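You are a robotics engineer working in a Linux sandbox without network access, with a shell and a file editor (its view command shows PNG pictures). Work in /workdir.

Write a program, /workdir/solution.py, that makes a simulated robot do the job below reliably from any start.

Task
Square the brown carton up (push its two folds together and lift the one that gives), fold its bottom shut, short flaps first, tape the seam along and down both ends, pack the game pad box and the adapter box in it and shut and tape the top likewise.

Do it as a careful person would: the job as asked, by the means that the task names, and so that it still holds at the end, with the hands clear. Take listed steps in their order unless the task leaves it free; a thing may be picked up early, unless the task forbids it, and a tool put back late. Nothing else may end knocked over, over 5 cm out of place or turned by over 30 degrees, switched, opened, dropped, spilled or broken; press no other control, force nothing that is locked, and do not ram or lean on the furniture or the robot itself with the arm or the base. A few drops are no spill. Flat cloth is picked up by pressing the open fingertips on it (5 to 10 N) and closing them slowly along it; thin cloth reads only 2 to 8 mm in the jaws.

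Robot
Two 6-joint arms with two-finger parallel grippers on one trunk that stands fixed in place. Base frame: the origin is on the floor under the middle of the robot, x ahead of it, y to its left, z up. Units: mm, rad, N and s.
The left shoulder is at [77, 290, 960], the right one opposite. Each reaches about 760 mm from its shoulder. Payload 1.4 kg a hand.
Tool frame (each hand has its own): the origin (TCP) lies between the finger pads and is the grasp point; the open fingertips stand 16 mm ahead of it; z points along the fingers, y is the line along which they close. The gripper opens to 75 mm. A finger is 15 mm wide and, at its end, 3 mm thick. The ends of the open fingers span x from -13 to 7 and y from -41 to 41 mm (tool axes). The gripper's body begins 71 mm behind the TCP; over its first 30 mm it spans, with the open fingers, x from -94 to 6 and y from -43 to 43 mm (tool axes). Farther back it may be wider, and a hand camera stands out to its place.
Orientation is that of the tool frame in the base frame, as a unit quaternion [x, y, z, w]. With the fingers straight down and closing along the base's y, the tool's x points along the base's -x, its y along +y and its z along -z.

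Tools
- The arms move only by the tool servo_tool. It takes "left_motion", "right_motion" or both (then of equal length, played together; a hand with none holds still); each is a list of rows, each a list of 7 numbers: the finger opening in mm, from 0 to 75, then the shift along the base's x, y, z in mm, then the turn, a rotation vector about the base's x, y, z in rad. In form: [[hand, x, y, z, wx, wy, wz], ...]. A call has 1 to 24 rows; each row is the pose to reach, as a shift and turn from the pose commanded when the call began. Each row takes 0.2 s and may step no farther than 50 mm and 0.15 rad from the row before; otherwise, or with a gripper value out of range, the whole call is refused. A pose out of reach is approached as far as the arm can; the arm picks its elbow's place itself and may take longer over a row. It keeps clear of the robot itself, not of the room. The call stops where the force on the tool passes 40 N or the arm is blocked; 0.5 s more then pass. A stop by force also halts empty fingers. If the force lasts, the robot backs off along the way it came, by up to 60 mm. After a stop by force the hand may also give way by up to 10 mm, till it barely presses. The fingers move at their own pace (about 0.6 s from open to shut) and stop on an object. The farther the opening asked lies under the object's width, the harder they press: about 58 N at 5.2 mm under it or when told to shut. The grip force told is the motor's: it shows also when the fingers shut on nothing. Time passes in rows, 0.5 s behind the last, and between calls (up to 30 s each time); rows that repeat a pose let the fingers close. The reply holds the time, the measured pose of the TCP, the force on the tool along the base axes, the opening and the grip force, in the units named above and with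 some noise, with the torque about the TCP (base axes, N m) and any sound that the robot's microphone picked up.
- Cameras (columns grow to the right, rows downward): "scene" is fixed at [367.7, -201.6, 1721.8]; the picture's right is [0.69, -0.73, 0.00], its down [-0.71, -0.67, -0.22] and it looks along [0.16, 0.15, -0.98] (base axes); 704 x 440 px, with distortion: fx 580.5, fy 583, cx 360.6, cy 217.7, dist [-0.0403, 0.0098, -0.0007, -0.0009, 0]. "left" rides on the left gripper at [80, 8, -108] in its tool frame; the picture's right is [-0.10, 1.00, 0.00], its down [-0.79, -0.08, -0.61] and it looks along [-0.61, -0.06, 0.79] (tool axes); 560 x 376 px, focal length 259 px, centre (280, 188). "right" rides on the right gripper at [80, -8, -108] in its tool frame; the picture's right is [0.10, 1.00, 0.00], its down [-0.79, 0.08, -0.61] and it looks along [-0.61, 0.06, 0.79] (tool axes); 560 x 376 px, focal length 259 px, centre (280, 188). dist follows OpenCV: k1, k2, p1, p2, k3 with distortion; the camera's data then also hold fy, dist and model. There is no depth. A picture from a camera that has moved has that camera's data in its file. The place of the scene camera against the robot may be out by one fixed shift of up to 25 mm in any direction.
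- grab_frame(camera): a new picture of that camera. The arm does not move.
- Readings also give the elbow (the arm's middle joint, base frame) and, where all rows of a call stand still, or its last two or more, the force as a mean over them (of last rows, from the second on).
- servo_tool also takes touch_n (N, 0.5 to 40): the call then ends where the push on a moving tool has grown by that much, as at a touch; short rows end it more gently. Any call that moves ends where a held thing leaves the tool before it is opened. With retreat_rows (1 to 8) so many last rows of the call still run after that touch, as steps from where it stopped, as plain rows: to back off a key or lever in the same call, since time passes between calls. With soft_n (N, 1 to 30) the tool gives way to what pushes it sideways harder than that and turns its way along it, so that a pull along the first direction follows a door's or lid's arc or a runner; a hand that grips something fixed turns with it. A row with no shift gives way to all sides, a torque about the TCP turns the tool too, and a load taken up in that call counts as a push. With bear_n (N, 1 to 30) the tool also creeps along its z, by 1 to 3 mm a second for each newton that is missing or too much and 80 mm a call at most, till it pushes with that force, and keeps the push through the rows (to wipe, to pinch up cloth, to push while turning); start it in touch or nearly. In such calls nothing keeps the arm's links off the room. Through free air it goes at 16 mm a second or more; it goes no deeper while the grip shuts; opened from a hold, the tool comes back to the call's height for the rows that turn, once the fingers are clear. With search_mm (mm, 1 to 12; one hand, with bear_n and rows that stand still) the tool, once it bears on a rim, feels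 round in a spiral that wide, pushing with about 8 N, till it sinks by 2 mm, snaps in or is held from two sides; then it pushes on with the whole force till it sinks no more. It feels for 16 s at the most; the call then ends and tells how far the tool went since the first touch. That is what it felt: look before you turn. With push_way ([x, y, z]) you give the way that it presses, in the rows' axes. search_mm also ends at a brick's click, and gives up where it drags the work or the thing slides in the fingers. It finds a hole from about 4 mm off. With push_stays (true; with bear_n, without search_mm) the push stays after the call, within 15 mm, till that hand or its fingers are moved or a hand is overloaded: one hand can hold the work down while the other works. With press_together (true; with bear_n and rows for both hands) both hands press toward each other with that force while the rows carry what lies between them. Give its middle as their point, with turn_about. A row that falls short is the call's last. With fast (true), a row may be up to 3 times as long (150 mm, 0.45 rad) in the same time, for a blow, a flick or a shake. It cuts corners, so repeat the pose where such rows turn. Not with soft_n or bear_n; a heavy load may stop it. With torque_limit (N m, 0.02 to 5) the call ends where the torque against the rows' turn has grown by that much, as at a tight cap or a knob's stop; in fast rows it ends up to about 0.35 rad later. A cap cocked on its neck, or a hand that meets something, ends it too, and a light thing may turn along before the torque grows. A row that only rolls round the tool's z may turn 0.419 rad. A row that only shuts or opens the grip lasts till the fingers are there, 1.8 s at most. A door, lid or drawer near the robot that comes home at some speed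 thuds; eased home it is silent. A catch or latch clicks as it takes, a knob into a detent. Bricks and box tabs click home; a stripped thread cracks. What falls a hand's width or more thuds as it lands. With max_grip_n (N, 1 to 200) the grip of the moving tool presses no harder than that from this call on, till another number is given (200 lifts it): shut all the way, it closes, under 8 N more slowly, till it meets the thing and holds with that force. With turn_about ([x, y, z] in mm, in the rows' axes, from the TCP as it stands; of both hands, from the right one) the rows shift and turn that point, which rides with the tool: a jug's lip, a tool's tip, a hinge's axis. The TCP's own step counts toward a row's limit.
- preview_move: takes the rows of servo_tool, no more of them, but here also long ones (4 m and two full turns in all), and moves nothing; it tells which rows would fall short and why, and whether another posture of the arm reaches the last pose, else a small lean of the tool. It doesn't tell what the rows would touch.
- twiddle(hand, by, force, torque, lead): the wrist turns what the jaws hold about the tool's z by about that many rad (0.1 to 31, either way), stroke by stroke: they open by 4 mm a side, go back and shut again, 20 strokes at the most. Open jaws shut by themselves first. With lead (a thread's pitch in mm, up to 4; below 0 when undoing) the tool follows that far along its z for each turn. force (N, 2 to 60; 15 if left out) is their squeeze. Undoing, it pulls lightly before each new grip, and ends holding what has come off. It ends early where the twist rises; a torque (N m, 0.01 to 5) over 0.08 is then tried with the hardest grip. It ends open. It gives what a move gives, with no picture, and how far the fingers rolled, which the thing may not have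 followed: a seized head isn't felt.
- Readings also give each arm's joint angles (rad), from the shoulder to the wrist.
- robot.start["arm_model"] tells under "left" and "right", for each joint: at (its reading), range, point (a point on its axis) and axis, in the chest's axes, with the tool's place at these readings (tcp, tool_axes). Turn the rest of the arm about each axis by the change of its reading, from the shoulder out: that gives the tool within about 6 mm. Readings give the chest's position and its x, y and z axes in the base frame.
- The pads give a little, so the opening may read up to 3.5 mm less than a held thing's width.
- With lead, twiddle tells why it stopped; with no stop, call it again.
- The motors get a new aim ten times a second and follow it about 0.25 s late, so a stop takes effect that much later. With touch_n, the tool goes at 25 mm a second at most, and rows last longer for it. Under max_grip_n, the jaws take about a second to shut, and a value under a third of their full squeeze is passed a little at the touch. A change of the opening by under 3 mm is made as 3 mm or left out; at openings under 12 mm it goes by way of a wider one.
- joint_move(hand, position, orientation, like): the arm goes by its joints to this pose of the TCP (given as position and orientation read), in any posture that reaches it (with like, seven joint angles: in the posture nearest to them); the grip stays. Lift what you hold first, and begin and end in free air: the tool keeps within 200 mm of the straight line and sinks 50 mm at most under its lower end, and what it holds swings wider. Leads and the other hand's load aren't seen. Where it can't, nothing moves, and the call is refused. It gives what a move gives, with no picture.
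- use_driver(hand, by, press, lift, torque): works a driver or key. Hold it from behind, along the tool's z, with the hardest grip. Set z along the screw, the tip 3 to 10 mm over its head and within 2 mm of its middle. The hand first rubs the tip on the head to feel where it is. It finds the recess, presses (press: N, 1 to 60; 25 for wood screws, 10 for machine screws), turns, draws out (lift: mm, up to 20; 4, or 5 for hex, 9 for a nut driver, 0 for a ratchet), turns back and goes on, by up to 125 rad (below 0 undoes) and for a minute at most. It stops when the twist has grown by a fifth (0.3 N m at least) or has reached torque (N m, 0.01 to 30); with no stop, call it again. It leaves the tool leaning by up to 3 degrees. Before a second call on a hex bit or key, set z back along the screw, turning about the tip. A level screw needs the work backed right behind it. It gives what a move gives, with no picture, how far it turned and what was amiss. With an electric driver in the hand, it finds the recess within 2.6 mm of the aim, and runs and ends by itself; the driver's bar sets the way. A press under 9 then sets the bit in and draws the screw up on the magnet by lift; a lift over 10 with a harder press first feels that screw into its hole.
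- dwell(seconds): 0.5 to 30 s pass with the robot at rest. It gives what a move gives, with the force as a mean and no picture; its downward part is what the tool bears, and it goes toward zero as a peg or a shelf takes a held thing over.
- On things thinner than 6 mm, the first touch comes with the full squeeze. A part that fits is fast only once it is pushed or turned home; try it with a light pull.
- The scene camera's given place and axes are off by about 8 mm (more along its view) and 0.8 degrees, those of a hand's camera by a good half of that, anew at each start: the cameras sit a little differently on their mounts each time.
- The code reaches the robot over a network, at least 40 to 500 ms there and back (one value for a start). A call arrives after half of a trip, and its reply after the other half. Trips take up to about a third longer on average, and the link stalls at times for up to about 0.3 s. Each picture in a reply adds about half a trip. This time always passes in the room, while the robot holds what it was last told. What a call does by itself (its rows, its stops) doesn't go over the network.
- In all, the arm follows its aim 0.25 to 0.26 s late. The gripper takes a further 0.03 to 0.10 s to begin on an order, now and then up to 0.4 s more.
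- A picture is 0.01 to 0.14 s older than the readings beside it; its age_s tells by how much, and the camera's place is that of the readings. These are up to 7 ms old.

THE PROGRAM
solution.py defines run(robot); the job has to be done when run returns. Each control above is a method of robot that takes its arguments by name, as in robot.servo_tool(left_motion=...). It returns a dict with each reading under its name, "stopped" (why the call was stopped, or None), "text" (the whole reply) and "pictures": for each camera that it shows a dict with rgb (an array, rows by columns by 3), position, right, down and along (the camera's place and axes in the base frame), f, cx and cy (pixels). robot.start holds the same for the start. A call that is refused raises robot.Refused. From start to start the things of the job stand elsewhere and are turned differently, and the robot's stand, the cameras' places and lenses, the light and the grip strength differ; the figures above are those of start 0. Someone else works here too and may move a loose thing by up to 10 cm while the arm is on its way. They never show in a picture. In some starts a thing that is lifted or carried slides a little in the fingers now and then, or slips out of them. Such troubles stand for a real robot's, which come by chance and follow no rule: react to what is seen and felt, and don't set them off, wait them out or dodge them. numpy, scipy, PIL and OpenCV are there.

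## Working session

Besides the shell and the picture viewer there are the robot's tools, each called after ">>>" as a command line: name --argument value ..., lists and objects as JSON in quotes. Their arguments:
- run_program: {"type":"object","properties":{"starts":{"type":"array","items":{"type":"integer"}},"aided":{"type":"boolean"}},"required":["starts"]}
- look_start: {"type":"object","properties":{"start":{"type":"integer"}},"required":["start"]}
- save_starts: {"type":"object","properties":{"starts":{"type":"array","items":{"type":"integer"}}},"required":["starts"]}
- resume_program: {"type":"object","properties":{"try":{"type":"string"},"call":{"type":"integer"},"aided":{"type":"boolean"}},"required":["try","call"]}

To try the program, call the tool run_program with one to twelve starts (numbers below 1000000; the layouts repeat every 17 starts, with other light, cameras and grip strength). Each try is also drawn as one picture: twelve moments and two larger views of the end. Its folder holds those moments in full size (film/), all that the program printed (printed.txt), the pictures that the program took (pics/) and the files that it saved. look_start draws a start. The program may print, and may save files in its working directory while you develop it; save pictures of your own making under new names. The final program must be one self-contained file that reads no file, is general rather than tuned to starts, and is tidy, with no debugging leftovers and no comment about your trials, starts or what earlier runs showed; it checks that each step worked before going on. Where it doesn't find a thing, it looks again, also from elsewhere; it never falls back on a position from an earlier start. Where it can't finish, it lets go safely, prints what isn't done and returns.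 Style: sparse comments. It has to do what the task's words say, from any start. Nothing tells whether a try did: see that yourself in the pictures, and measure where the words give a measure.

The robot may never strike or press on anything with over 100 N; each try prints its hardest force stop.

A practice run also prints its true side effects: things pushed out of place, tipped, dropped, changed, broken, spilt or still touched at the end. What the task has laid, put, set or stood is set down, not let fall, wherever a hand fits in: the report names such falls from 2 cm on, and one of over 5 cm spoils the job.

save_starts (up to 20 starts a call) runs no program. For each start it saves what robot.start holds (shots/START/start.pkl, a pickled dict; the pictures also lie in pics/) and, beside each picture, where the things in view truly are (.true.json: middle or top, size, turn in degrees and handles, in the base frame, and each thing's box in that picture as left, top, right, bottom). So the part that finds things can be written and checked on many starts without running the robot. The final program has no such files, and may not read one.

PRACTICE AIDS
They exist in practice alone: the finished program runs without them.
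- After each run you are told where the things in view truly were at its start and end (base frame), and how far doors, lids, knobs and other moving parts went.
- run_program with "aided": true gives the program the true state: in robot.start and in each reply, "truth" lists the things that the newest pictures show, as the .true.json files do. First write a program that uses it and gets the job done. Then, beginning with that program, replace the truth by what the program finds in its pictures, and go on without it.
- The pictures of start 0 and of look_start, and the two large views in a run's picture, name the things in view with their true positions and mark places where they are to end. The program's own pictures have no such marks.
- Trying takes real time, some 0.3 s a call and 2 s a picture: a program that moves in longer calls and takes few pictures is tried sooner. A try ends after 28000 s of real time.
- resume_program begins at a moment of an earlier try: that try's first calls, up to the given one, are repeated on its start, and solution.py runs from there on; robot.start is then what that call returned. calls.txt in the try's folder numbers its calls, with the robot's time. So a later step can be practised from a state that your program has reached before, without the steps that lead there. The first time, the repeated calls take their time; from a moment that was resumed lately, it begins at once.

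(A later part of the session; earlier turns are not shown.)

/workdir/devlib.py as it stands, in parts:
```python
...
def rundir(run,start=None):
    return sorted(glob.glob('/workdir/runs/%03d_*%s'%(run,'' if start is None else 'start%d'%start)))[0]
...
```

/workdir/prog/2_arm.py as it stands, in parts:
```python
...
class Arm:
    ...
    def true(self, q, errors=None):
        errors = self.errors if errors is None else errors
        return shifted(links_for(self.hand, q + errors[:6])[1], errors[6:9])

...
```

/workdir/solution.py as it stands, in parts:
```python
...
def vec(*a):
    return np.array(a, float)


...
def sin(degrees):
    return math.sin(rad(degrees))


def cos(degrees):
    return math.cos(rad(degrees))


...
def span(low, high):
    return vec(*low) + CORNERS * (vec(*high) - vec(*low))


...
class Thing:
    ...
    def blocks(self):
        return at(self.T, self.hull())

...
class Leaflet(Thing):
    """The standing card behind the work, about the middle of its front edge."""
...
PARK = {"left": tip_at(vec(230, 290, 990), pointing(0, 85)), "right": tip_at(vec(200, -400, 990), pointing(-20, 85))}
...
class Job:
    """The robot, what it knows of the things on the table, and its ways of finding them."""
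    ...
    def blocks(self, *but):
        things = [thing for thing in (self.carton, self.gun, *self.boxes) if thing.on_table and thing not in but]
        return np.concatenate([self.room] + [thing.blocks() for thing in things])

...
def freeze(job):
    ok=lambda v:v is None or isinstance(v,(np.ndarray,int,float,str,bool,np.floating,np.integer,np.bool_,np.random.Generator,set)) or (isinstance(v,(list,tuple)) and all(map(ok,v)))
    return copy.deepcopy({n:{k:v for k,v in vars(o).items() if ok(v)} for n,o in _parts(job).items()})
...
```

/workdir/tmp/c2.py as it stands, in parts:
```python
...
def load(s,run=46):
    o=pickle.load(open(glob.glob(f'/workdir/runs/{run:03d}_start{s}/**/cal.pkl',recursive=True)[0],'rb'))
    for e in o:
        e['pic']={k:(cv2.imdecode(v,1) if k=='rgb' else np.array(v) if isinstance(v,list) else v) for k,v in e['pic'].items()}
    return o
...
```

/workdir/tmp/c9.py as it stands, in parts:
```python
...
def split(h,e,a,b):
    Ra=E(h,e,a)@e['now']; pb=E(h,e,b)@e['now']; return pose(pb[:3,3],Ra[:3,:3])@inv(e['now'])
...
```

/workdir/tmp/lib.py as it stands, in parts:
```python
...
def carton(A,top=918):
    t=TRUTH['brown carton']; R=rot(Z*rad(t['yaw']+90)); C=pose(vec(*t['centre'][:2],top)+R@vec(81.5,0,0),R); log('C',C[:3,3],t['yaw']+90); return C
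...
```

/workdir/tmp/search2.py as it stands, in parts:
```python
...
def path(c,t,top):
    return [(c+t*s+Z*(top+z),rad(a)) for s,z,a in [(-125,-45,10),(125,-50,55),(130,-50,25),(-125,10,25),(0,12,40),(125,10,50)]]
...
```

```bash
cd /workdir && for f in f0 f1 f2 f3 f4 gun0 e19 e21 e22; do echo "##### $f"; cat src/$f.py; done
```

```text
##### f0
PT=vec(-3,0,16)
def tipat(p,R,pt=PT): return pose(p-R@pt,R)
def flapgrip(crease,head,h,side=-1,out=56,tw=-32):
    d=vec(math.cos(rad(head)),math.sin(rad(head)),0)
    z=d*math.cos(rad(h))-Z*math.sin(rad(h))
    return pose(crease-out*z,aim(z,np.cross(Z,d)*side)@rot(Y*rad(tw)))
def pointing(head,pitch):
    d=vec(math.cos(rad(head)),math.sin(rad(head)),0)
    return aim(d*math.cos(rad(pitch))-Z*math.sin(rad(pitch)),-d*math.sin(rad(pitch))-Z*math.cos(rad(pitch)))
def short(C,h,a,off=0,r=55,f=0):
    o=Y*SIDE[h]; a_=rad(a); along=Z*math.cos(a_)-o*math.sin(a_); n=o*math.cos(a_)+Z*math.sin(a_)
    T=C@tipat(110*o+along*r+n*(6+off),pointing(-90*SIDE[h],np.interp(a,[0,90,135],[42,50,62])))
    return loaded(h,T,(-C[:3,:3]@n*f,PT))
def long_(C,h,a,off=0,r=58,f=0,t=8):
    o=X*SIDE[h]; a_=rad(a); along=Z*math.cos(a_)-o*math.sin(a_); n=o*math.cos(a_)+Z*math.sin(a_)
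    T=C@tipat(80*o+4*Z+t*SIDE[h]*Y+along*r+n*(7+off),pointing(-80,30) if h=='left' else pointing(25,34))
    return loaded(h,T,(-C[:3,:3]@n*f,PT))
##### f1
def near(c,yaw,dz=0,h=90,top=922):
    C=pose((*c,top+dz),rot(Z*rad(yaw)))
    return flapgrip(at(C,vec(-81.5,0,0)),yaw,h,-1,56,-3)
def long_(C,h,a,off=0,r=60,f=0,t=0):
    o=X*SIDE[h]; a_=rad(a); along=Z*math.cos(a_)-o*math.sin(a_); n=o*math.cos(a_)+Z*math.sin(a_)
    T=C@tipat(80*o+4*Z+t*Y+along*r+n*(8+off),pointing(-135 if h=='left' else 0,np.interp(a,[20,80],[14,34])))
    return loaded(h,T,(-C[:3,:3]@n*f,PT)) if f else T
def holdpose(C,t=75,f=0,dz=0,x=0):
    T=C@tipat(vec(x,t,4+9+dz),pointing(-90,34))
    return loaded('left',T,(-Z*f,PT))
def carton(A,top=918):
    t=TRUTH['brown carton']; R=rot(Z*rad(t['yaw']+90)); C=pose(vec(*t['centre'][:2],top)+R@vec(81.5,0,0),R); log('C',C[:3,3],t['yaw']+90); return C
##### f2
class Flap:
    def __init__(s,C,hand,out,half,dz,heading,pitches):
        s.hand=hand; s.o=C[:3,:3]@out; s.hinge=at(C,half*out+dz*Z); s.heading=heading+math.degrees(math.atan2(C[1,0],C[0,0])); s.pitches=pitches
    def normal(s,a): return s.o*math.cos(rad(a))+Z*math.sin(rad(a))
    def pose(s,a,r,off=0,f=0,fa=None):
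        T=tipat(s.hinge+r*s.normal(a+90)+(8+off)*s.normal(a),pointing(s.heading,np.interp(a,*s.pitches)))
        return loaded(s.hand,T,(-f*s.normal(a if fa is None else fa),PT))
    def read(s,A):
        d=at(A.now[s.hand],PT)-s.hinge; x,z=-d@s.o,d[2]; r=math.sqrt(max(x*x+z*z-64,1))
        return math.degrees(math.atan2(x,z)+math.atan2(8,r)),r
def capped(f,most): return f*min(1,most/max(np.linalg.norm(f),1e-6))
def fold(A,F,B,hb,end,r0=58,f0=6.,a=-4):
    f=0.7*f0; r=r0; home=F.hinge.copy(); Bp=B.pose(0,hb,-1)
    for k in range(16):
        nxt=min(a+11,end); fa=max(a,0)+3; H=f*math.cos(rad(fa))
        A.go(step=8,**{F.hand:F.pose(nxt,r0+np.clip(0.5*(r0-r),-8,8),0,f,fa),B.hand:B.pose(0,hb,-1,max(H-0.25*f*math.sin(rad(fa)),0))})
        give=(at(A.now[B.hand],PT)-at(Bp,PT))@B.o
        F.hinge=home-F.o*(max(give,-4)+0.9*H)
        a,r=F.read(A); e=exerted(A,F.hand,PT); f=float(np.clip(-e@F.normal(a),0.8*f0,1.5*f0))
        log('a %.0f r %.0f f %.1f tan %.1f'%(a,r,-e@F.normal(a),e@F.normal(a+90)),'give %.0f h %.0f'%(give,(at(A.now[B.hand],PT)-B.hinge)[2]))
        if k%3==2: snap(A,'k%d'%k)
        if a>end-7: break
    F.hinge=home
def straddle(C,t=75,f=0,dz=0,x=0,pitch=52):
    return loaded('left',C@tipat(vec(x,t,4+9+dz),pointing(-90,pitch)),(-Z*f,PT))
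def fetch(A):
    g0=lying(460,-494,0); H1=hold(90,1); T=g0@H1
    A.swing(right=shifted(T,Z*90),grip={'right':55}); A.go(right=T,step=12,rest=2); A.fingers(right=0)
    U=lying(430,-500,52)@H1
    A.go(right=[shifted(T,Z*50),shifted(U,Z*50),U],step=10,rest=2); A.fingers(right=55); A.go(right=shifted(U,Z*90)); snap(A,'park',('right',),G)
    t=TRUTH['red tape gun']; T=lying(*t['centre'][:2],t['yaw'])@hold(70,-1)
    A.swing(right=shifted(T,Z*90)); A.go(right=T,step=12,rest=2); A.fingers(right=0)
    A.go(right=shifted(T,Z*150),step=14)
H2=hold(70,-1); Hi=inv(H2)
def gun(C,s,z,al,f=vec(0,0,0),x=0):
    psi=90+math.degrees(math.atan2(C[1,0],C[0,0]))
    T=working(at(C,vec(x,s,z+7)),psi,al)@H2
    return loaded('right',T,(4.6*Z,at(Hi,vec(8,-8,0))),(C[:3,:3]@np.asarray(f,float),at(Hi,ROLLER)))
def grep(A,C,tag):
    Gp=inv(C)@A.now['right']@Hi; p=at(Gp,ROLLER)-7*Z
    log(tag,'roller',p,'al %.0f roll %.0f'%(math.degrees(math.atan2(-Gp[1,0],-Gp[2,0])),math.degrees(math.asin(Gp[2,2]))),'F',-A.force['right']@C[:3,:3],'L',at(inv(C),at(A.now['left'],PT)),A.reply['stopped'] or '')
##### f3
def park(A):
    U=lying(430,-500,52)@H2
    A.swing(right=shifted(U,Z*200)); A.go(right=shifted(U,Z*40),step=20); A.go(right=loaded('right',U,(3*Z,at(Hi,vec(8,-8,0)))),step=8,rest=2)
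    A.fingers(right=55); A.go(right=shifted(U,Z*120))
##### f4
def vee(h,B,pivot,skew,w=60,out=0,f=0,dz=-21):
    """B: the carton's middle. The open fingertips lie on both sides of one upright edge."""
    s=SIDE[h]; corner=vec(83*s,113*s,dz); b=unit(vec(s,s,0))
    d=rot(Z*rad(skew*s))@-b; y=np.cross(Z,d); y=y*np.sign(y@vec(s,-s,0))
    mid=corner-w/2*vec(y[0],-y[1],0)*1+0
    z=d*math.cos(rad(pivot))-Z*math.sin(rad(pivot))
    T=B@tipat(mid+b*out,aim(z,np.cross(np.cross(z,-Z),z)))
    return loaded(h,T,(-B[:3,:3]@unit(corner*vec(1,1,0))*f+0.5*Z,PT)) if f else T
def rolled(c,kap,th):
    return pose(c,rot(Z*rad(kap))@rot(Y*rad(th))@rot(Z*rad(36.3)))@pose((0,0,21))
##### gun0

def tip(p,R,y=0.0,z=16.0):
    return pose(np.asarray(p,float)-R@vec(-3,y,z),R)
def lean(b):
    return aim((0,math.sin(rad(b)),-math.cos(rad(b))),-X)
ROLLER=vec(141.5,-50.5,0)
def hold(gam,flip,u=-58):   # tool in gun frame
    g=rad(gam); return pose((u,-18,-6),aim((math.cos(g),0,-math.sin(g)),flip*vec(-math.sin(g),0,-math.cos(g))))
def lying(x,y,yaw): return pose((x,y,769),rot(Z*rad(yaw)))
def working(p,psi,al):
    t=vec(math.cos(rad(psi)),math.sin(rad(psi)),0); al=rad(al)
    u=-math.cos(al)*Z-math.sin(al)*t; v=-t*math.cos(al)+math.sin(al)*Z
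    R=np.c_[u,v,np.cross(u,v)]
    return pose(p-R@ROLLER,R)
def look(eye,target,h='left',floor=775):
    k=SIDE[h]; Rc=np.c_[(-0.10*k,1.0,0),(-0.79,-0.08*k,-0.61),(-0.61,-0.06*k,0.79)]
    u_,_,vt=np.linalg.svd(Rc); Rc=u_@vt
    a=unit(np.asarray(target,float)-eye); best=None
    for sp in range(0,360,15):
      for off in (0,0.2,0.35):
        d=rot(a*rad(sp))@unit(np.cross(a,vec(.1,.2,1))); r=np.cross(d,a)
        R=rot(off*r)@np.c_[r,d,a]@Rc.T; T=pose(eye-R@vec(80,8*k,-108),R)
        m=min(joints_for(h,T)[1],0.3,(at(T,vec(0,0,16))[2]-floor)/100,(at(T,vec(-44,0,-110))[2]-floor-45)/100)+off*0.05
        if best is None or m>best[0]: best=(m,T)
    if best[0]<0.03: log('LOOK',best[0])
    return best[1]
G=('red tape gun',)
##### e19
def run(robot):
    A=Arms(robot); resume(A,39); snap(A,'s'); C=carton(A)
    c0=C[:3,3]-Z*(47+21); k0=math.degrees(math.atan2(C[1,0],C[0,0]))-36.3; c1=vec(400,-70,0)
    def V(c,k,th,pl,pr,**kw):
        B=rolled(c,k,th); return dict(left=vee('left',B,pl,16,68,**kw),right=vee('right',B,pr,16,68,**kw))
    def way(L): return {h:[v[h] for v in L] for h in HANDS}
    def rep(tag,c,k,th):
        B=rolled(c,k,th); log(tag,*[np.r_[at(inv(B),at(A.now[h],PT)),exerted(A,h,PT)@B[:3,:3]] for h in HANDS],A.reply['stopped'] or ''); snap(A,tag)
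    A.go(left=shifted(A.cmd['left'],vec(-20,60,70)),right=shifted(A.cmd['right'],vec(-20,-60,0)))
    A.swing(grip={'left':68,'right':68},**V(c0+Z*90,k0,0,35,38,out=60))
    A.go(**way([V(c0,k0,0,35,38,out=35),V(c0,k0,0,35,38,out=6)]),step=10,rest=1)
    A.go(**way([V(c0,k0,0,35,38,f=1),V(c0,k0,0,35,38,f=6)]),step=2,rest=2); rep('grip',c0,k0,0)
    plan=[(0,10,900,30,32),(30,10,925,22,20),(60,10,932,0,0),(90,5,930,-20,-22),(120,0,915,-25,-25),(150,-8,890,-30,-30),(180,-10,835,-38,-40),(180,-10,812,-38,-40)]
    last=(0,k0,c0[2],35,38); lc=c0*vec(1,1,0)
    for p in plan:
        L=[]
        for t in np.linspace(0,1,7)[1:]:
            th,k,z,pl,pr=vec(*last)*(1-t)+vec(*p)*t; c=lc*(1-t)+c1*t+Z*z; L.append(V(c,k,th,pl,pr,f=6))
        A.go(**way(L),step=10,turn=0.07,rest=1); rep('th%d'%th,c,k,th); last=p; lc=c1
    A.go(**way([V(c,k,th,pl,pr,f=1),V(c,k,th,pl,pr,out=10),V(c+Z*30,k,th,pl,pr,out=50)]),step=5); snap(A,'free')
##### e21
def upright(A):
    t=TRUTH['brown carton']; n=rot(Z*rad(t['yaw']+90))@X; c=vec(*t['centre'][:2],839.5)-81.5*n
    yaw=math.degrees(wrap(rad(t['yaw']+90),math.pi)); log('C',c,yaw); return pose(c,rot(Z*rad(yaw)))
def pack(A,name,half,lane):
    snap(A,'box',('scene','left'),(name,'brown carton')); C=upright(A); t=TRUTH[name]
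    T=pose((*t['centre'][:2],740+2*half-4),aim(-Z,rot(Z*rad(t['yaw']+90))@-X))
    T=T@pose((26 if half==20 else 22,0,0))
    A.swing(left=shifted(T,Z*70),grip={'left':75}); A.go(left=T,step=10,rest=2); A.fingers(left=0,options=dict(max_grip_n=15)); st(A,'grip',['left'])
    def P(x,y,z,lean,phi=0):
        return C@pose((x,y,z-839.5),rot(Y*rad(-lean))@rot(X*rad(-phi))@aim(-Z,-Y))
    le=8 if lane>0 else 2; zb=747+2*half-4
    A.go(left=[shifted(T,Z*60),turned(shifted(T,vec(-60,20,220)),Y*-.35,T[:3,3]+vec(-60,20,220))],step=15); A.swing(left=P(-60,0,995,25)); 
    A.go(left=[P(0,0,985,20),P(0,-8,900,10),P(lane*.8,-10,850,le+1),P(lane,4,825,le)],step=10,rest=1); st(A,'in',['left']); snap(A,'in',('scene','left'),(name,'brown carton'))
    A.go(left=loaded('left',P(lane,4,zb-3,le),(Z*0.1,PT)),step=5,rest=2); st(A,'down',['left']); snap(A,'down',('scene',),(name,'brown carton'))
    A.fingers(left=68); A.go(left=[P(lane,4,830,le),P(lane*.5,0,860,le+2),P(0,0,900,10),P(0,0,965,20),P(-130,0,965,25)],step=12); snap(A,'out',('scene','left'),(name,'brown carton'))
def run(robot):
    A=Arms(robot); resume(A,48)
    A.go(left=shifted(A.cmd['left'],vec(0,30,80)),right=shifted(A.cmd['right'],vec(-30,-40,80)))
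    A.swing(right=tipat(vec(200,-400,990),pointing(-20,85)),left=tipat(vec(380,200,900),pointing(0,85)))
    pack(A,'game pad box',20,42); pack(A,'adapter box',25,-28)
    A.swing(left=tipat(vec(300,290,990),pointing(0,80))); snap(A,'packed'); C=upright(A)
    c0=C[:2,3]; y0=math.degrees(math.atan2(C[1,0],C[0,0])); c1=(415,-85); N=lambda c,y,dz=0,h=90:near(c,y,dz,h,843.5)
    K=lambda dz,tw:flapgrip(at(pose((*c0,843.5+dz),rot(Z*rad(y0))),vec(-81.5,0,0)),y0,90,-1,56,tw)
    A.swing(right=K(62,-25),grip={'right':50}); A.go(right=[K(30,-12),K(0,-3)],step=10,rest=1); A.fingers(right=0)
    A.go(right=[N(c0,y0,2),N(c1,0,2)],step=6,turn=0.05,rest=2); st(A,'yaw',['right']); snap(A,'yaw'); A.fingers(right=40); A.go(right=N(c1,0,70,80),step=15)
    A.swing(right=tipat(vec(430,-300,1000),pointing(50,50)),grip={'right':75}); snap(A,'free',names=('brown carton','game pad box','adapter box')); C=upright(A) if not hasattr(robot,'pics') else pose((415,-85,839.5))
    CC={'left':C@pose((-25,0,0)),'right':C}
    A.swing(grip={'left':0},**{h:short(CC[h],h,0,45) for h in HANDS})
    A.go(rest=2,**{h:short(CC[h],h,0,12) for h in HANDS}); last=0
    for a,f in ((10,1),(60,3),(115,3),(152,4)):
        A.go(step=6,rest=2,**{h:[short(CC[h],h,min(t,105) if h=='left' else t,0,f=f) for t in np.linspace(last,a,6)[1:]] for h in HANDS}); snap(A,'a%d'%a); last=a
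    Lh=loaded('left',C@tipat(vec(-30,66,0),pointing(-90,38)),(-Z*4,PT))
    A.go(step=8,left=Lh,right=[short(C,'right',t) for t in (130,110,90,70)]+[short(C,'right',60,50)],rest=2); snap(A,'back',names=('brown carton','game pad box','adapter box'))
    Cn=upright(A) if not hasattr(robot,'pics') else C; y0=math.degrees(math.atan2(Cn[1,0],Cn[0,0]))
    def Fp(a,out=56,tw=0):
        return flapgrip(at(Cn,vec(81.5,-62,4)),y0,90-a,-1,out,tw)
    A.go(right=shifted(A.cmd['right'],vec(0,-50,70)))
    A.swing(right=Fp(0,112,-20),grip={'right':40}); A.go(right=Fp(0,56,-20),step=10,rest=1); A.fingers(right=0,options=dict(max_grip_n=200)); snap(A,'pinch')
    def W(a):
        T=Fp(a,56,-20); q=joints_for('right',T)[0]; m=-Cn[:3,1]*0.5
        return links_for('right',q+jacobian('right',q).T@np.r_[0,0,-3,m]/STIFF)[1]
    for a in (15,30,42,52):
        A.go(right=W(a),step=5,turn=0.04,rest=1); st(A,'tw%d'%a,['right']); snap(A,'tw%d'%a)
    A.go(right=Fp(29,56,-20),step=5,turn=0.05,rest=1); A.fingers(right=30); A.go(right=Fp(27,115,-20),step=10); snap(A,'tucked')
    A.go(left=[A.cmd['left']@pose((0,0,-20)),shifted(A.cmd['left']@pose((0,0,-60)),Z*20)],step=10); snap(A,'let')
    C=upright(A) if not hasattr(robot,'pics') else C; c0=C[:2,3]; y0=math.degrees(math.atan2(C[1,0],C[0,0])); c1=(415,-80)
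    A.go(left=shifted(A.cmd['left'],vec(0,60,70)),right=shifted(A.cmd['right'],vec(-30,-30,30)))
    A.swing(left=tipat(vec(430,190,980),pointing(-70,45)),right=N(c0,y0,62,80),grip={'right':40,'left':0}); A.go(right=N(c0,y0),step=10,rest=1); A.fingers(right=0)
    A.go(right=[N(c0,y0,2),N(c1,30,2)],step=6,turn=0.05,rest=2); A.fingers(right=40); A.go(right=N(c1,30,62,85),step=15)
    M=lambda y,dz=0:flapgrip(at(pose((*c1,843.5+dz),rot(Z*rad(y))),vec(-81.5,0,0)),y,90,1,56,3)
    A.swing(right=M(30,62)); A.go(right=M(30),step=10,rest=1); A.fingers(right=0)
    A.go(right=[M(30,2),M(63,2)],step=6,turn=0.05,rest=2); A.fingers(right=40); A.go(right=M(63,62),step=15)
    C=pose((*c1,839.5),rot(Z*rad(63)))
    R=Flap(C,'right',-X,80,4,0,([18,70],[76,66])); A.swing(right=R.pose(0,110,35),grip={'right':75}); snap(A,'turned',names=('brown carton','game pad box','adapter box'))
    if not hasattr(robot,'pics'): C=upright(A)
    L=Flap(C,'left',X,80,4,-155,([0,70],[30,40])); R=Flap(C,'right',-X,80,4,0,([18,70],[76,66])); RB=Flap(C,'right',-X,80,4,0,([0,1],[40,40]))
    A.swing(left=L.pose(0,60,30)); A.go(left=L.pose(0,-8,12),right=R.pose(0,58,25)); A.go(step=8,left=L.pose(0,-8,2),right=R.pose(0,58,8))
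    fold(A,R,L,-8,88); snap(A,'near')
    A.go(step=10,right=[R.pose(60,55,5),R.pose(35,45,15),RB.pose(0,10,15),RB.pose(0,-6,0)],left=[L.pose(0,-8,10),L.pose(0,58,6),L.pose(15,58,6)]); snap(A,'between')
    fold(A,L,RB,-6,88,a=20); snap(A,'far')
    A.go(step=10,left=[L.pose(60,58,10),L.pose(35,60,30)],right=RB.pose(0,20,30)); snap(A,'up')
##### e22
def upright(A):
    t=TRUTH['brown carton']; n=rot(Z*rad(t['yaw']+90))@X; c=vec(*t['centre'][:2],839.5)-81.5*n
    yaw=math.degrees(wrap(rad(t['yaw']+90),math.pi)); log('C',c,yaw); return pose(c,rot(Z*rad(yaw)))
def pin(C,f=0,dz=0,ff=0,x=10,t=-45):
    yaw=math.degrees(math.atan2(C[1,0],C[0,0]))
    return loaded('left',C@tipat(vec(x,t,4+5+dz),pointing(-100-yaw,40)),(-Z*f+C[:3,1]*ff,PT))
def run(robot):
    A=Arms(robot); resume(A,51); snap(A,'s'); C=upright(A)
    L=Flap(C,'left',X,80,4,-155,([0,70],[30,40])); R=Flap(C,'right',-X,80,4,0,([18,70],[76,66])); RB=Flap(C,'right',-X,80,4,0,([0,1],[40,40]))
    A.go(step=8,left=L.pose(35,58,6),right=RB.pose(0,-6,0))
    fold(A,L,RB,-6,85,a=35); A.go(left=L.pose(90,58,0,9),right=RB.pose(0,-6,0),rest=2); robot.dwell(seconds=6); snap(A,'far')
    A.go(step=10,left=[L.pose(70,58,5),L.pose(45,58,20),L.pose(10,30,25),L.pose(0,-8,8),L.pose(0,-8,0)],right=[RB.pose(0,0,20),RB.pose(0,40,30),R.pose(20,58,25),R.pose(32,58,8)]); snap(A,'swap')
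    fold(A,R,L,-8,85,a=30); A.go(right=R.pose(90,55,0,9),left=L.pose(0,-8,10),rest=2); robot.dwell(seconds=6); snap(A,'near'); C=upright(A)
    A.go(right=Flap(C@pose((0,-52,0)),'right',-X,80,4,0,([18,70],[76,66])).pose(90,55,0,4),step=8)
    R=Flap(C@pose((0,-52,0)),'right',-X,80,4,0,([18,70],[76,66])); A.go(right=R.pose(90,55,0,9),left=shifted(A.cmd['left'],vec(0,30,110))); snap(A,'slid'); C=upright(A)
    A.swing(left=straddle(C,dz=75,x=15),grip={'left':75})
    A.go(step=7,left=[straddle(C,dz=50,x=15),straddle(C,dz=25,x=12,f=3),straddle(C,dz=5,x=6,f=6),straddle(C,f=10)],rest=2); snap(A,'down'); log(at(inv(C),at(A.now['left'],PT)))
    A.go(left=straddle(C,f=16),rest=2)
    A.go(step=10,right=[R.pose(90,55,0,0),R.pose(90,55,50)]); snap(A,'hold'); log(at(inv(C),at(A.now['left'],PT)))
    C=upright(A)
    A.swing(right=tipat(vec(380,-330,950),pointing(20,60)))
    T=lying(433,-503,51)@hold(70,-1)
    A.swing(right=shifted(T,Z*90),grip={'right':55}); A.go(right=T,step=12,rest=2); A.fingers(right=0); A.go(right=shifted(T,Z*150),step=14)
    A.swing(right=gun(C,-190,60,20)); grep(A,C,'ready'); snap(A,'ready',('scene','left','right'))
    g=lambda s,z,al,f=(0,0,0):gun(C,s,z,al,f,x=-3)
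    A.go(right=[g(-150,0,15),g(-140,-48,15)],step=15); grep(A,C,'low')
    A.go(right=g(-125,-48,15,(0,6.5,0)),step=6,rest=3); grep(A,C,'wall')
    A.go(right=[g(-125,-25,15,(0,6.5,1)),g(-125,0,20,(0,6.5,1))],step=5); grep(A,C,'w3')
    A.go(right=[g(-121.5,8.5,22,(0,5,-4)),g(-113,12,24,(0,2,-7)),g(-95,12,25,(0,0,-8)),g(-72,12,25,(0,0,-8))],step=5); grep(A,C,'top'); snap(A,'top',('scene','left'))
    A.go(left=[straddle(C,f=0),straddle(C,dz=15,t=130),straddle(C,dz=40,t=170,x=200)],step=15); A.swing(left=pin(C,dz=70,x=260,t=90),grip={'left':0}); snap(A,'left')
    A.go(right=[g(-20,12,36,(0,0,-8)),g(95,12,38,(0,0,-8))],step=8); grep(A,C,'t95')
    A.go(left=[pin(C,dz=50,x=120,t=-30),pin(C,dz=15)],step=15); A.go(left=pin(C,f=16),step=8,rest=2); grep(A,C,'pin'); snap(A,'pin',('scene','left'))
    A.go(right=[g(113,12,42,(0,0,-7)),g(121.5,8.5,48,(0,0,-4)),g(125,0,52,(0,-1,-2)),g(125,-10,54,(0,-2,-1))],step=4); grep(A,C,'edge')
    A.go(right=g(125,-12,54,(0,-6,-1)),left=pin(C,f=16,ff=3.5),step=5); grep(A,C,'on')
    A.go(right=g(125,-55,54,(0,-6,-1)),step=5); grep(A,C,'w55'); snap(A,'w55',('scene','left'))
    A.heard=[]
    for al in (46,40,34,26):
        A.go(right=g(125,-55,al,(0,-4.5,-1)),turn=0.04); grep(A,C,'al%d'%al)
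        if 'snap' in A.heard: break
    A.go(right=g(160,-45,30),left=pin(C,f=10),step=6); grep(A,C,'away')
    A.go(left=[pin(C),pin(C,dz=40,x=100),pin(C,dz=70,x=230,t=40)],step=15)
    A.go(right=[g(160,50,25),g(60,80,20),g(-190,80,20)],step=15); snap(A,'done')
    A.swing(left=tipat(at(C,vec(0,165,60)),pointing(-35,55)),grip={'left':75}); snap(A,'ends',('left','scene'))
```

```bash
cd /workdir && ls shots shots/0 shots/0/pics w | head -80 | tr '\n' ' '; python3 - <<E
import json,glob
for n in range(17):
    f=glob.glob('shots/%d/pics/*scene.true.json'%n)
    if not f: print(n,'none'); continue
    T=json.load(open(f[0])); T=T if isinstance(T,list) else T.get('things',T)
    print(n,[(t['name'][:9],[round(v) for v in t.get('centre',[0,0])[:2]],t.get('yaw')) for t in T if 'now' not in t])
E
ls runs | tail -14
```

```text
shots: 0 1 10 11 12 13 14 15 16 2 3 4 5 6 7 8 9  shots/0: pics start.pkl  shots/0/pics: 000_left.json 000_left.png 000_left.true.json 000_right.json 000_right.png 000_right.true.json 000_scene.json 000_scene.png 000_scene.true.json  w: _s.py poses.py recal.py 0 [('brown car', [490, -85], -90.0), ('game pad ', [500, 125], -90.0), ('brown car', [0, 0], -90.0), ('adapter b', [500, 220], -90.0)]
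1 [('game pad ', [502, 101], -109.0), ('brown car', [0, 0], -104.0), ('adapter b', [533, 203], -94.0)]
2 [('brown car', [281, -117], -57.0), ('game pad ', [389, 94], -101.0), ('brown car', [0, 0], -57.0), ('adapter b', [331, 220], -74.0), ('red tape ', [332, -498], 5.0), ('leaflet', [708, -180], -73.0)]
3 [('brown car', [425, -120], -74.0), ('game pad ', [461, 101], -97.0), ('brown car', [0, 0], -74.0), ('adapter b', [456, 256], -78.0), ('red tape ', [442, -482], 13.0)]
4 [('game pad ', [502, 145], -100.0), ('brown car', [0, 0], -125.0), ('adapter b', [480, 257], -70.0)]
5 [('brown car', [394, -104], -111.0), ('game pad ', [360, 179], -94.0), ('brown car', [0, 0], -111.0), ('adapter b', [364, 284], -97.0), ('red tape ', [388, -487], 17.0)]
6 [('game pad ', [450, 125], -90.0), ('brown car', [0, 0], -102.0), ('adapter b', [450, 220], -90.0)]
7 [('brown car', [472, -162], -74.0), ('game pad ', [472, 99], -86.0), ('brown car', [0, 0], -74.0), ('adapter b', [536, 241], -113.0)]
8 [('game pad ', [450, 175], -90.0), ('brown car', [0, 0], -104.0), ('adapter b', [449, 257], -82.0)]
9 [('brown car', [410, -25], -99.0), ('game pad ', [435, 152], -93.0), ('brown car', [0, 0], -99.0), ('adapter b', [466, 243], -80.0)]
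10 [('brown car', [428, -19], -100.0), ('game pad ', [473, 203], -90.0), ('brown car', [0, 0], -100.0), ('adapter b', [413, 302], -92.0)]
11 [('brown car', [440, -67], -92.0), ('game pad ', [469, 110], -77.0), ('brown car', [0, 0], -92.0), ('adapter b', [440, 219], -79.0), ('red tape ', [436, -518], -21.0)]
12 [('brown car', [410, -13], -101.0), ('game pad ', [417, 156], -94.0), ('brown car', [0, 0], -101.0), ('adapter b', [393, 307], -97.0), ('red tape ', [383, -457], 15.0)]
13 [('brown car', [447, -14], -74.0), ('game pad ', [410, 184], -104.0), ('brown car', [0, 0], -74.0), ('adapter b', [473, 278], -94.0)]
14 [('brown car', [440, -85], -90.0), ('game pad ', [450, 125], -90.0), ('brown car', [0, 0], -90.0), ('adapter b', [450, 220], -90.0)]
15 [('brown car', [440, -85], -90.0), ('game pad ', [450, 125], -90.0), ('brown car', [0, 0], -90.0), ('adapter b', [450, 220], -90.0), ('red tape ', [460, -494], 0.0)]
16 [('brown car', [440, -85], -90.0), ('game pad ', [450, 125], -90.0), ('brown car', [0, 0], -90.0), ('adapter b', [450, 220], -90.0)]
051_start15
052_start15
053_start35
053_start36
053_start38
053_start39
053_start41
053_start42
053_start44
053_start47
054_start35
054_start36
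054_start41
055_start15
```

```bash
cd /workdir && cat w/recal.py; cat w/poses.py; ls runs/053_start35 | tr '\n' ' '; ./p <<E
for st in (35,36,38,39,41,42,44,47):
    d=rundir(53,st); fs=sorted(glob.glob(d+'/shot*.pkl')); T={}
    for f in fs:
        s=pickle.load(open(f,'rb')); T.update({t['name']:t for t in s['truth'] or []})
    print(st,list(s.keys())[-3:],[(n[:8],[round(v) for v in t['centre'][:2]],t.get('yaw')) for n,t in T.items() if 'now' not in t and 'centre' in t])
E
grep room runs/054*/log.txt
```

```text
def recal(d,extra=False):
    e=pickle.load(open(d+'/errors.pkl','rb')); V=shots(d,e); views=V[:22]
    parts={"scene": slice(3, 9), "left": slice(9, 24), "right": slice(24, 39)}
    c=Carton((0,0,0)); A={h:Arm(h) for h in HANDS}
    def cp(v,er): return nudged(v.told,er) if v.camera=='scene' else nudged(A[v.camera].true(v.posture,er)@v.mount,er[9:])
    def model(p):
        b=at(placed(*p[:3]),c.panels([p[39]]))*1
        b=at(placed(*p[:3]),c.panels([p[39]])*vec(1+p[40],1+p[41],1))
        return [(v,cp(v,p[parts[v.camera]]),b,[CARD],[TABLE]) for v in views]
    p,u,m=fit(model,np.r_[e['place'],np.zeros(6),Arm.USUAL,Arm.USUAL,2,0,0],np.r_[40,40,10,SCENE_SPREAD,Arm.SPREAD,Arm.SPREAD,(1,.02,.02) if extra else (1e-3,1e-6,1e-6)],(45,30,14,7,3,2,2))
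    for v in V: v.T=cp(v,p[parts[v.camera]])
    return V,p,u,m
def pinch(crease, heading, pitch, side, out=56, twist=0):
    z = vec(cos(heading) * cos(pitch), sin(heading) * cos(pitch), -sin(pitch))
    return pose(crease - out * z, aim(z, side * vec(-sin(heading), cos(heading), 0)) @ spin(Y, twist))
def short(C,h,a,off=0,r=55):
    o=Y*SIDE[h]; along=Z*cos(a)-o*sin(a); n=o*cos(a)+Z*sin(a)
    return C@tip_at(110*o+along*r+n*(6+off),pointing(-90*SIDE[h],np.interp(a,[0,90,135],[42,50,62])))
def vee(h,B,pivot,skew=16,w=68,out=0,dz=-21):
    s=SIDE[h]; corner=vec(83*s,113*s,dz); b=unit(vec(s,s,0))
    d=spin(Z,skew*s)@-b; y=np.cross(Z,d); y=y*np.sign(y@vec(s,-s,0))
    mid=corner-w/2*vec(y[0],-y[1],0)
    z=d*cos(pivot)-Z*sin(pivot)
    return B@tip_at(mid+b*out,aim(z,np.cross(np.cross(z,-Z),z)))
def rolled(c,kap,th): return pose(c,spin(Z,kap)@spin(Y,th)@spin(Z,36.3))@pose((0,0,21))
R,L=Arm('right'),Arm('left')
f2=lambda a:' '.join('%5.2f'%v for v in a)
calls.txt errors.pkl film film.png log.txt pics printed.txt shot000.pkl shot001.pkl shot002.pkl shot003.pkl shot004.pkl shot005.pkl shot006.pkl shot007.pkl shot008.pkl shot009.pkl shot010.pkl shot011.pkl shot012.pkl shot013.pkl shot014.pkl shot015.pkl shot016.pkl shot017.pkl shot018.pkl shot019.pkl shot020.pkl shot021.pkl shot022.pkl shot023.pkl shot024.pkl shot025.pkl shot026.pkl shot027.pkl shot028.pkl shot029.pkl solution.py 35 ['mount', 'now', 'w'] [('brown ca', [480, -84], -104.0), ('game pad', [502, 101], -109.0), ('adapter ', [533, 203], -94.0), ('red tape', [502, -482], 15.0), ('leaflet', [868, -191], -99.0)]
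36 ['mount', 'now', 'w'] [('brown ca', [281, -117], -57.0), ('game pad', [389, 94], -101.0), ('adapter ', [331, 220], -74.0), ('red tape', [332, -498], 5.0), ('leaflet', [708, -180], -73.0)]
38 ['mount', 'now', 'w'] [('game pad', [502, 145], -100.0), ('adapter ', [480, 257], -70.0), ('red tape', [501, -538], 14.0), ('leaflet', [841, -191], -94.0), ('brown ca', [537, -85], -125.0), ('red phon', [560, -839], -180.0), ('white ph', [660, -879], -180.0), ('yellow p', [760, -849], -180.0)]
39 ['mount', 'now', 'w'] [('brown ca', [394, -104], -111.0), ('game pad', [360, 179], -94.0), ('adapter ', [364, 284], -97.0), ('red tape', [388, -487], 17.0), ('leaflet', [744, -93], -107.0), ('yellow p', [660, -799], 180.0)]
41 ['mount', 'now', 'w'] [('brown ca', [472, -162], -74.0), ('game pad', [472, 99], -86.0), ('adapter ', [536, 241], -113.0), ('red tape', [482, -517], 10.0), ('leaflet', [867, -129], -99.0), ('red phon', [560, -839], -180.0), ('white ph', [660, -879], -180.0)]
42 ['mount', 'now', 'w'] [('brown ca', [405, -14], -104.0), ('game pad', [450, 175], -90.0), ('adapter ', [449, 257], -82.0), ('red tape', [439, -445], 6.0), ('leaflet', [818, -79], -80.0), ('red phon', [510, -789], -180.0)]
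44 ['mount', 'now', 'w'] [('brown ca', [428, -19], -100.0), ('game pad', [473, 204], -89.0), ('adapter ', [413, 302], -92.0), ('red tape', [421, -470], 0.0), ('leaflet', [782, -84], -93.0), ('red phon', [510, -789], -180.0), ('white ph', [610, -829], -180.0)]
47 ['mount', 'now', 'w'] [('brown ca', [447, -14], -74.0), ('game pad', [410, 184], -103.0), ('adapter ', [472, 278], -94.0), ('red tape', [443, -430], -7.0), ('leaflet', [816, -73], -74.0), ('red phon', [510, -789], -180.0), ('white ph', [610, -829], -180.0)]
runs/054_start35/log.txt:room 300.0 428.0 -760.0 [ 768. -178.   -9.] 0.99
runs/054_start36/log.txt:room 148.0 428.0 -768.0 [ 608. -210.   15.] 0.94
runs/054_start41/log.txt:room 300.0 432.0 -764.0 [ 768. -122.   -9.] 0.98
```

```bash
cd /workdir && ./mk short && cat > w/mklay.py <<'E'
import sys,os,pickle,glob,numpy as np
os.makedirs('/workdir/tmp/dry',exist_ok=True); os.chdir('/workdir/tmp/dry'); sys.path.insert(0,'/workdir')
import solution as S
from scipy.spatial.transform import Rotation as Ro
D={1:((480,-84,-104),(502,101,-109),(533,203,-94),(502,-482,15),(868,-191,-99),300,428),
2:((281,-117,-57),(389,94,-101),(331,220,-74),(332,-498,5),(708,-180,-73),148,428),
4:((537,-85,-125),(502,145,-100),(480,257,-70),(501,-538,14),(841,-191,-94),300,440),
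5:((394,-104,-111),(360,179,-94),(364,284,-97),(388,-487,17),(744,-93,-107),190,470),
7:((472,-162,-74),(472,99,-86),(536,241,-113),(482,-517,10),(867,-129,-99),300,432),
8:((405,-14,-104),(450,175,-90),(449,257,-82),(439,-445,6),(818,-79,-80),250,480),
10:((428,-19,-100),(473,204,-89),(413,302,-92),(421,-470,0),(782,-84,-93),230,480),
13:((447,-14,-74),(410,184,-103),(472,278,-94),(443,-430,-7),(816,-73,-74),250,480),
15:((440,-85,-90),(450,125,-90),(450,220,-90),(460,-494,0),(810,-165,-90),250,450),
0:((490,-85,-90),(500,125,-90),(500,220,-90),(510,-494,0),(860,-165,-90),300,450),
3:((425,-120,-74),(461,101,-97),(456,256,-78),(442,-482,13),(810,-165,-90),250,430),
12:((410,-13,-101),(417,156,-94),(393,307,-97),(383,-457,15),(770,-90,-90),210,480)}
class R:
    start={**{h+'_position':S.PARK[h][:3,3] for h in S.HANDS},**{h+'_orientation':Ro.from_matrix(S.PARK[h][:3,:3]).as_quat() for h in S.HANDS},**{h+'_grip_width':75. for h in S.HANDS}}
out={}
for n,(c,g,a,gun,lf,edge,wall) in D.items():
    j=S.Job(R()); up=lambda p:S.vec(p[0],p[1],p[2]+90)
    j.carton.place=up(c); j.boxes[0].place=up(g); j.boxes[1].place=up(a); j.gun.place=S.vec(*gun); j.edge=float(edge)
    L=S.Leaflet('l',up(lf)); L.place[:2]-=100*S.vec(S.cos(L.place[2]),S.sin(L.place[2]))
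    j.room=np.array([S.span((edge,-760,0),(1200,wall,740)),S.span((-300,wall-10,0),(1200,900,2000)),*L.blocks()])
    out[n]=S.freeze(j)
for f in sorted(glob.glob('/workdir/runs/*/ckpt_lay.pkl')):
    out[int(f.split('start')[1].split('/')[0])%17]=pickle.load(open(f,'rb'))['state']
pickle.dump(out,open('/workdir/w/layouts.pkl','wb'))
for n in sorted(out): print(n,*[np.round(out[n][k]['place']) for k in ('carton','b0','b1','gun')],out[n]['job']['edge'])
E
python3 w/mklay.py; time python3 dry.py lay short 15
```

```text
0 [490. -85.   0.] [500. 125.   0.] [500. 220.   0.] [ 510. -494.    0.] 300.0
1 [476. -84. -14.] [497. 100. -19.] [528. 202.  -4.] [ 498. -479.   15.] 300.0
2 [ 275. -117.   33.] [383.  92. -10.] [318. 220.  16.] [ 325. -496.    5.] 148.0
3 [ 425. -120.   16.] [461. 101.  -7.] [456. 256.  12.] [ 442. -482.   13.] 250.0
4 [537. -85. -35.] [502. 145. -10.] [480. 257.  20.] [ 501. -538.   14.] 300.0
5 [ 394. -104.  -21.] [360. 179.  -4.] [364. 284.  -7.] [ 388. -487.   17.] 190.0
7 [ 469. -161.   16.] [469. 100.   4.] [533. 240. -23.] [ 479. -513.   10.] 300.0
8 [405. -14. -14.] [450. 175.   0.] [449. 257.   8.] [ 439. -445.    6.] 250.0
10 [428. -19. -10.] [473. 204.   1.] [413. 302.  -2.] [ 421. -470.    0.] 230.0
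12 [410. -13. -11.] [417. 156.  -4.] [393. 307.  -7.] [ 383. -457.   15.] 210.0
13 [447. -14.  16.] [410. 184. -13.] [472. 278.  -4.] [ 443. -430.   -7.] 250.0
15 [440. -85.   0.] [450. 125.   0.] [450. 220.   0.] [ 460. -494.    0.] 250.0
# 15 t=0 calls=0 == lay | REACH 1 left -0.13 | FAILED 0   File "/workdir/solution.py", line 424, in travel | File "/workdir/solution.py", line 1171, in _dev_play | File "/workdir/solution.py", line 329, in play | raise Failed(f"the {h} hand does not reach that far") | solution.Failed: the left hand does not reach that far
real	0m1.463s
user	0m1.538s
sys	0m0.040s
```

```bash
cd /workdir && for r in 029 032 033; do echo "#### $r"; awk '/^def run\(robot\)/{p=1} p' runs/${r}_*/solution.py; done; grep -v TEXT runs/032_*/log.txt | cut -c1-150 | head -50
```

```text
#### 029
def run(robot):
    A=Arms(robot); resume(A,26)
    C=pose((392.6,-86.4,918),rot(Z*rad(44)))
    L=Flap(C,'left',X,80,4,-135,([0,70],[20,34])); R=Flap(C,'right',-X,80,4,0,([18,46],[10,36]))
    A.go(step=8,left=L.pose(0,24,2),right=R.pose(0,58,4))
    fold(A,R,L,24,80); snap(A,'near')
    A.go(step=10,right=[R.pose(60,55,5),R.pose(35,45,15),R.pose(0,10,15),R.pose(0,-6,0)],left=[L.pose(0,24,8),L.pose(0,58,6)])
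    fold(A,L,R,-6,85); snap(A,'far')
    A.go(step=10,left=[L.pose(60,58,10),L.pose(40,60,30)],right=R.pose(0,20,40)); snap(A,'up')
    C=carton(A)
    A.swing(left=holdpose(C,dz=85),grip={'left':70},right=tipat(vec(380,-330,1000),pointing(20,50))); snap(A,'over')
    A.go(left=[holdpose(C,dz=40,f=5),holdpose(C,dz=15,f=11)],step=6)
    A.go(left=holdpose(C,f=16),rest=2,step=6,grip={'left':50}); st(A,'hold',['left']); snap(A,'hold')
#### 032
def run(robot):
    A=Arms(robot); resume(A,26)
    C=pose((392.6,-86.4,918),rot(Z*rad(44)))
    L=Flap(C,'left',X,80,4,-135,([0,70],[20,34])); R=Flap(C,'right',-X,80,4,0,([18,70],[76,66])); RB=Flap(C,'right',-X,80,4,0,([0,1],[24,24]))
    A.go(left=L.pose(0,24,10),right=R.pose(0,58,25)); A.go(step=8,left=L.pose(0,24,2),right=R.pose(0,58,8))
    fold(A,R,L,24,88); robot.dwell(seconds=5); snap(A,'near')
    A.go(step=10,right=[R.pose(60,55,5),R.pose(35,45,15),RB.pose(0,10,15),RB.pose(0,-6,0)],left=[L.pose(0,24,8),L.pose(0,58,6)])
    fold(A,L,RB,-6,88); robot.dwell(seconds=5); snap(A,'far')
    A.go(step=10,left=[L.pose(60,58,10),L.pose(35,60,30)],right=RB.pose(0,20,30)); snap(A,'up')
    C=carton(A)
    A.swing(left=straddle(C,dz=85),grip={'left':75},right=tipat(vec(380,-330,1000),pointing(20,50))); snap(A,'over')
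    f=vec(0,0,0)
    for dz in (52,42,32,22,12,4,-2):
        A.go(left=loaded('left',straddle(C,dz=dz),(f,PT)),step=6); e=exerted(A,'left',PT); log(at(inv(C),at(A.now['left'],PT)),e); f=capped(e*vec(.5,.5,1)-Z*1,16)
    A.go(left=straddle(C,f=14),rest=3,grip={'left':50}); snap(A,'hold'); log(at(inv(C),at(A.now['left'],PT)))
    if TRUTH['brown carton front bottom flap']['now']<80 or TRUTH['brown carton back bottom flap']['now']<80: return
    fetch(A)
    A.swing(right=gun(C,-190,40,20)); grep(A,C,'ready'); snap(A,'ready',('scene','left','right'))
#### 033
def run(robot):
    A=Arms(robot); resume(A,32); snap(A,'s'); C=carton(A)
    R=Flap(C@pose((0,-35,0)),'right',-X,80,4,0,([18,70],[76,66]))
    A.go(right=[shifted(A.cmd['right'],Z*60),R.pose(45,55,20)],step=15)
    A.go(step=7,right=[R.pose(55,55,0,1),R.pose(70,55,0,4),R.pose(90,55,0,9)],rest=2); snap(A,'pin'); log(R.read(A)); C=carton(A)
    A.swing(left=straddle(C,dz=75,x=15),grip={'left':75})
    A.go(step=7,left=[straddle(C,dz=50,x=15),straddle(C,dz=25,x=12,f=3),straddle(C,dz=5,x=6,f=6),straddle(C,f=10)],rest=2); snap(A,'down'); log(at(inv(C),at(A.now['left'],PT)))
    A.go(left=straddle(C,f=16),rest=2)
    A.go(step=10,right=[R.pose(90,55,0,0),R.pose(90,55,50)]); snap(A,'hold'); log(at(inv(C),at(A.now['left'],PT)))
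    if TRUTH['brown carton front bottom flap']['now']<80 or TRUTH['brown carton back bottom flap']['now']<80: return
    C=carton(A)
    A.swing(right=tipat(vec(380,-330,1000),pointing(20,50)))
    fetch(A)
    A.swing(right=gun(C,-190,40,20)); grep(A,C,'ready'); snap(A,'ready',('scene','left','right'))
a 11 r 59 f 3.1 tan 0.5 give -1 h 23
a 22 r 58 f 4.4 tan 0.6 give -0 h 23
a 27 r 55 f 5.7 tan 0.0 give 2 h 23
   k2 bB=6.4 bT=1.8 fB=22.9 lB=90.2 lW=89.1 rB=92.1 rW=89.1 ncarton[338, -139, 871] y-47.0 t90
a 30 r 53 f 7.1 tan 0.1 give 2 h 23
a 36 r 53 f 7.6 tan 1.2 give 2 h 23
a 45 r 53 f 7.2 tan 1.9 give 2 h 23
   k5 bB=7.7 bT=2.1 fB=39.2 lB=90.2 lW=88.8 rB=92.1 rW=88.8 ncarton[340, -138, 871] y-47.0 t90
a 56 r 53 f 7.1 tan 1.8 give 3 h 23
a 68 r 52 f 6.3 tan 2.0 give 4 h 23
a 79 r 52 f 7.7 tan 2.0 give 6 h 23
   k8 bB=4.1 bT=2.1 fB=72.1 lB=90.2 lW=88.8 rB=92.1 rW=88.8 ncarton[340, -138, 871] y-47.0 t90
a 93 r 51 f 7.3 tan 2.4 give 7 h 23
   near bB=3.5 bT=2.1 fB=89.3 lB=90.1 lW=88.8 rB=92.1 rW=88.8 ncarton[340, -138, 871] y-47.0 t90
a 14 r 59 f 2.8 tan 0.4 give -6 h 4
a 23 r 58 f 4.9 tan 0.3 give -7 h 5
a 29 r 56 f 6.0 tan 0.5 give -6 h 5
   k2 bB=20.7 fB=51.2 lB=90.1 lW=87.6 rB=92 rW=87.6 ncarton[332, -143, 871] y-45.0 t89
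a 35 r 54 f 7.0 tan 0.9 give -6 h 6
a 45 r 55 f 7.1 tan 1.5 give -6 h 6
a 58 r 55 f 6.3 tan 2.0 give -5 h 3
   k5 bB=48.7 fB=51.2 lB=90.1 lW=87.6 rB=92 rW=87.6 ncarton[331, -144, 871] y-45.0 t90
a 71 r 56 f 6.0 tan 1.6 give -3 h -0
a 82 r 55 f 6.2 tan 1.5 give -1 h -5
   far bB=72 fB=51.2 lB=90.1 lW=87.6 rB=92 rW=87.6 ncarton[330, -145, 871] y-45.0 t90
   up bB=40.6 fB=51.2 lB=90.1 lW=87.6 rB=92 rW=87.6 ncarton[329, -149, 871] y-45.0 t90
C [386.6 -91.4 918. ] 45.0
   over bB=40.6 fB=51.2 lB=90.1 lW=87.6 rB=92 rW=87.6 ncarton[329, -149, 871] y-45.0 t90
[-0.  74.4 65.7] [ 0.2 -0.2 -0.1]
[ 0.5 75.5 54. ] [ 0.1 -0.1 -0.9]
[ 0.5 81.2 37.7] [ 0.4 -0.2 -0.8]
[ 0.4 80.5 30.4] [ 0.8 -0.6 -1.5]
[ 0.2 80.1 20.3] [ 0.8 -0.6 -2. ]
[-1.6 76.6 15.9] [ 0.9 -0.3 -3. ]
[-4.6 76.  11.8] [ 1.6 -0.1 -4.6]
   hold bB=40.3 fB=51 lB=90.1 lW=87.8 rB=92 rW=87.8 ncarton[339, -135, 871] y-50.0 t90
[-10.8  71.   16.6]
```

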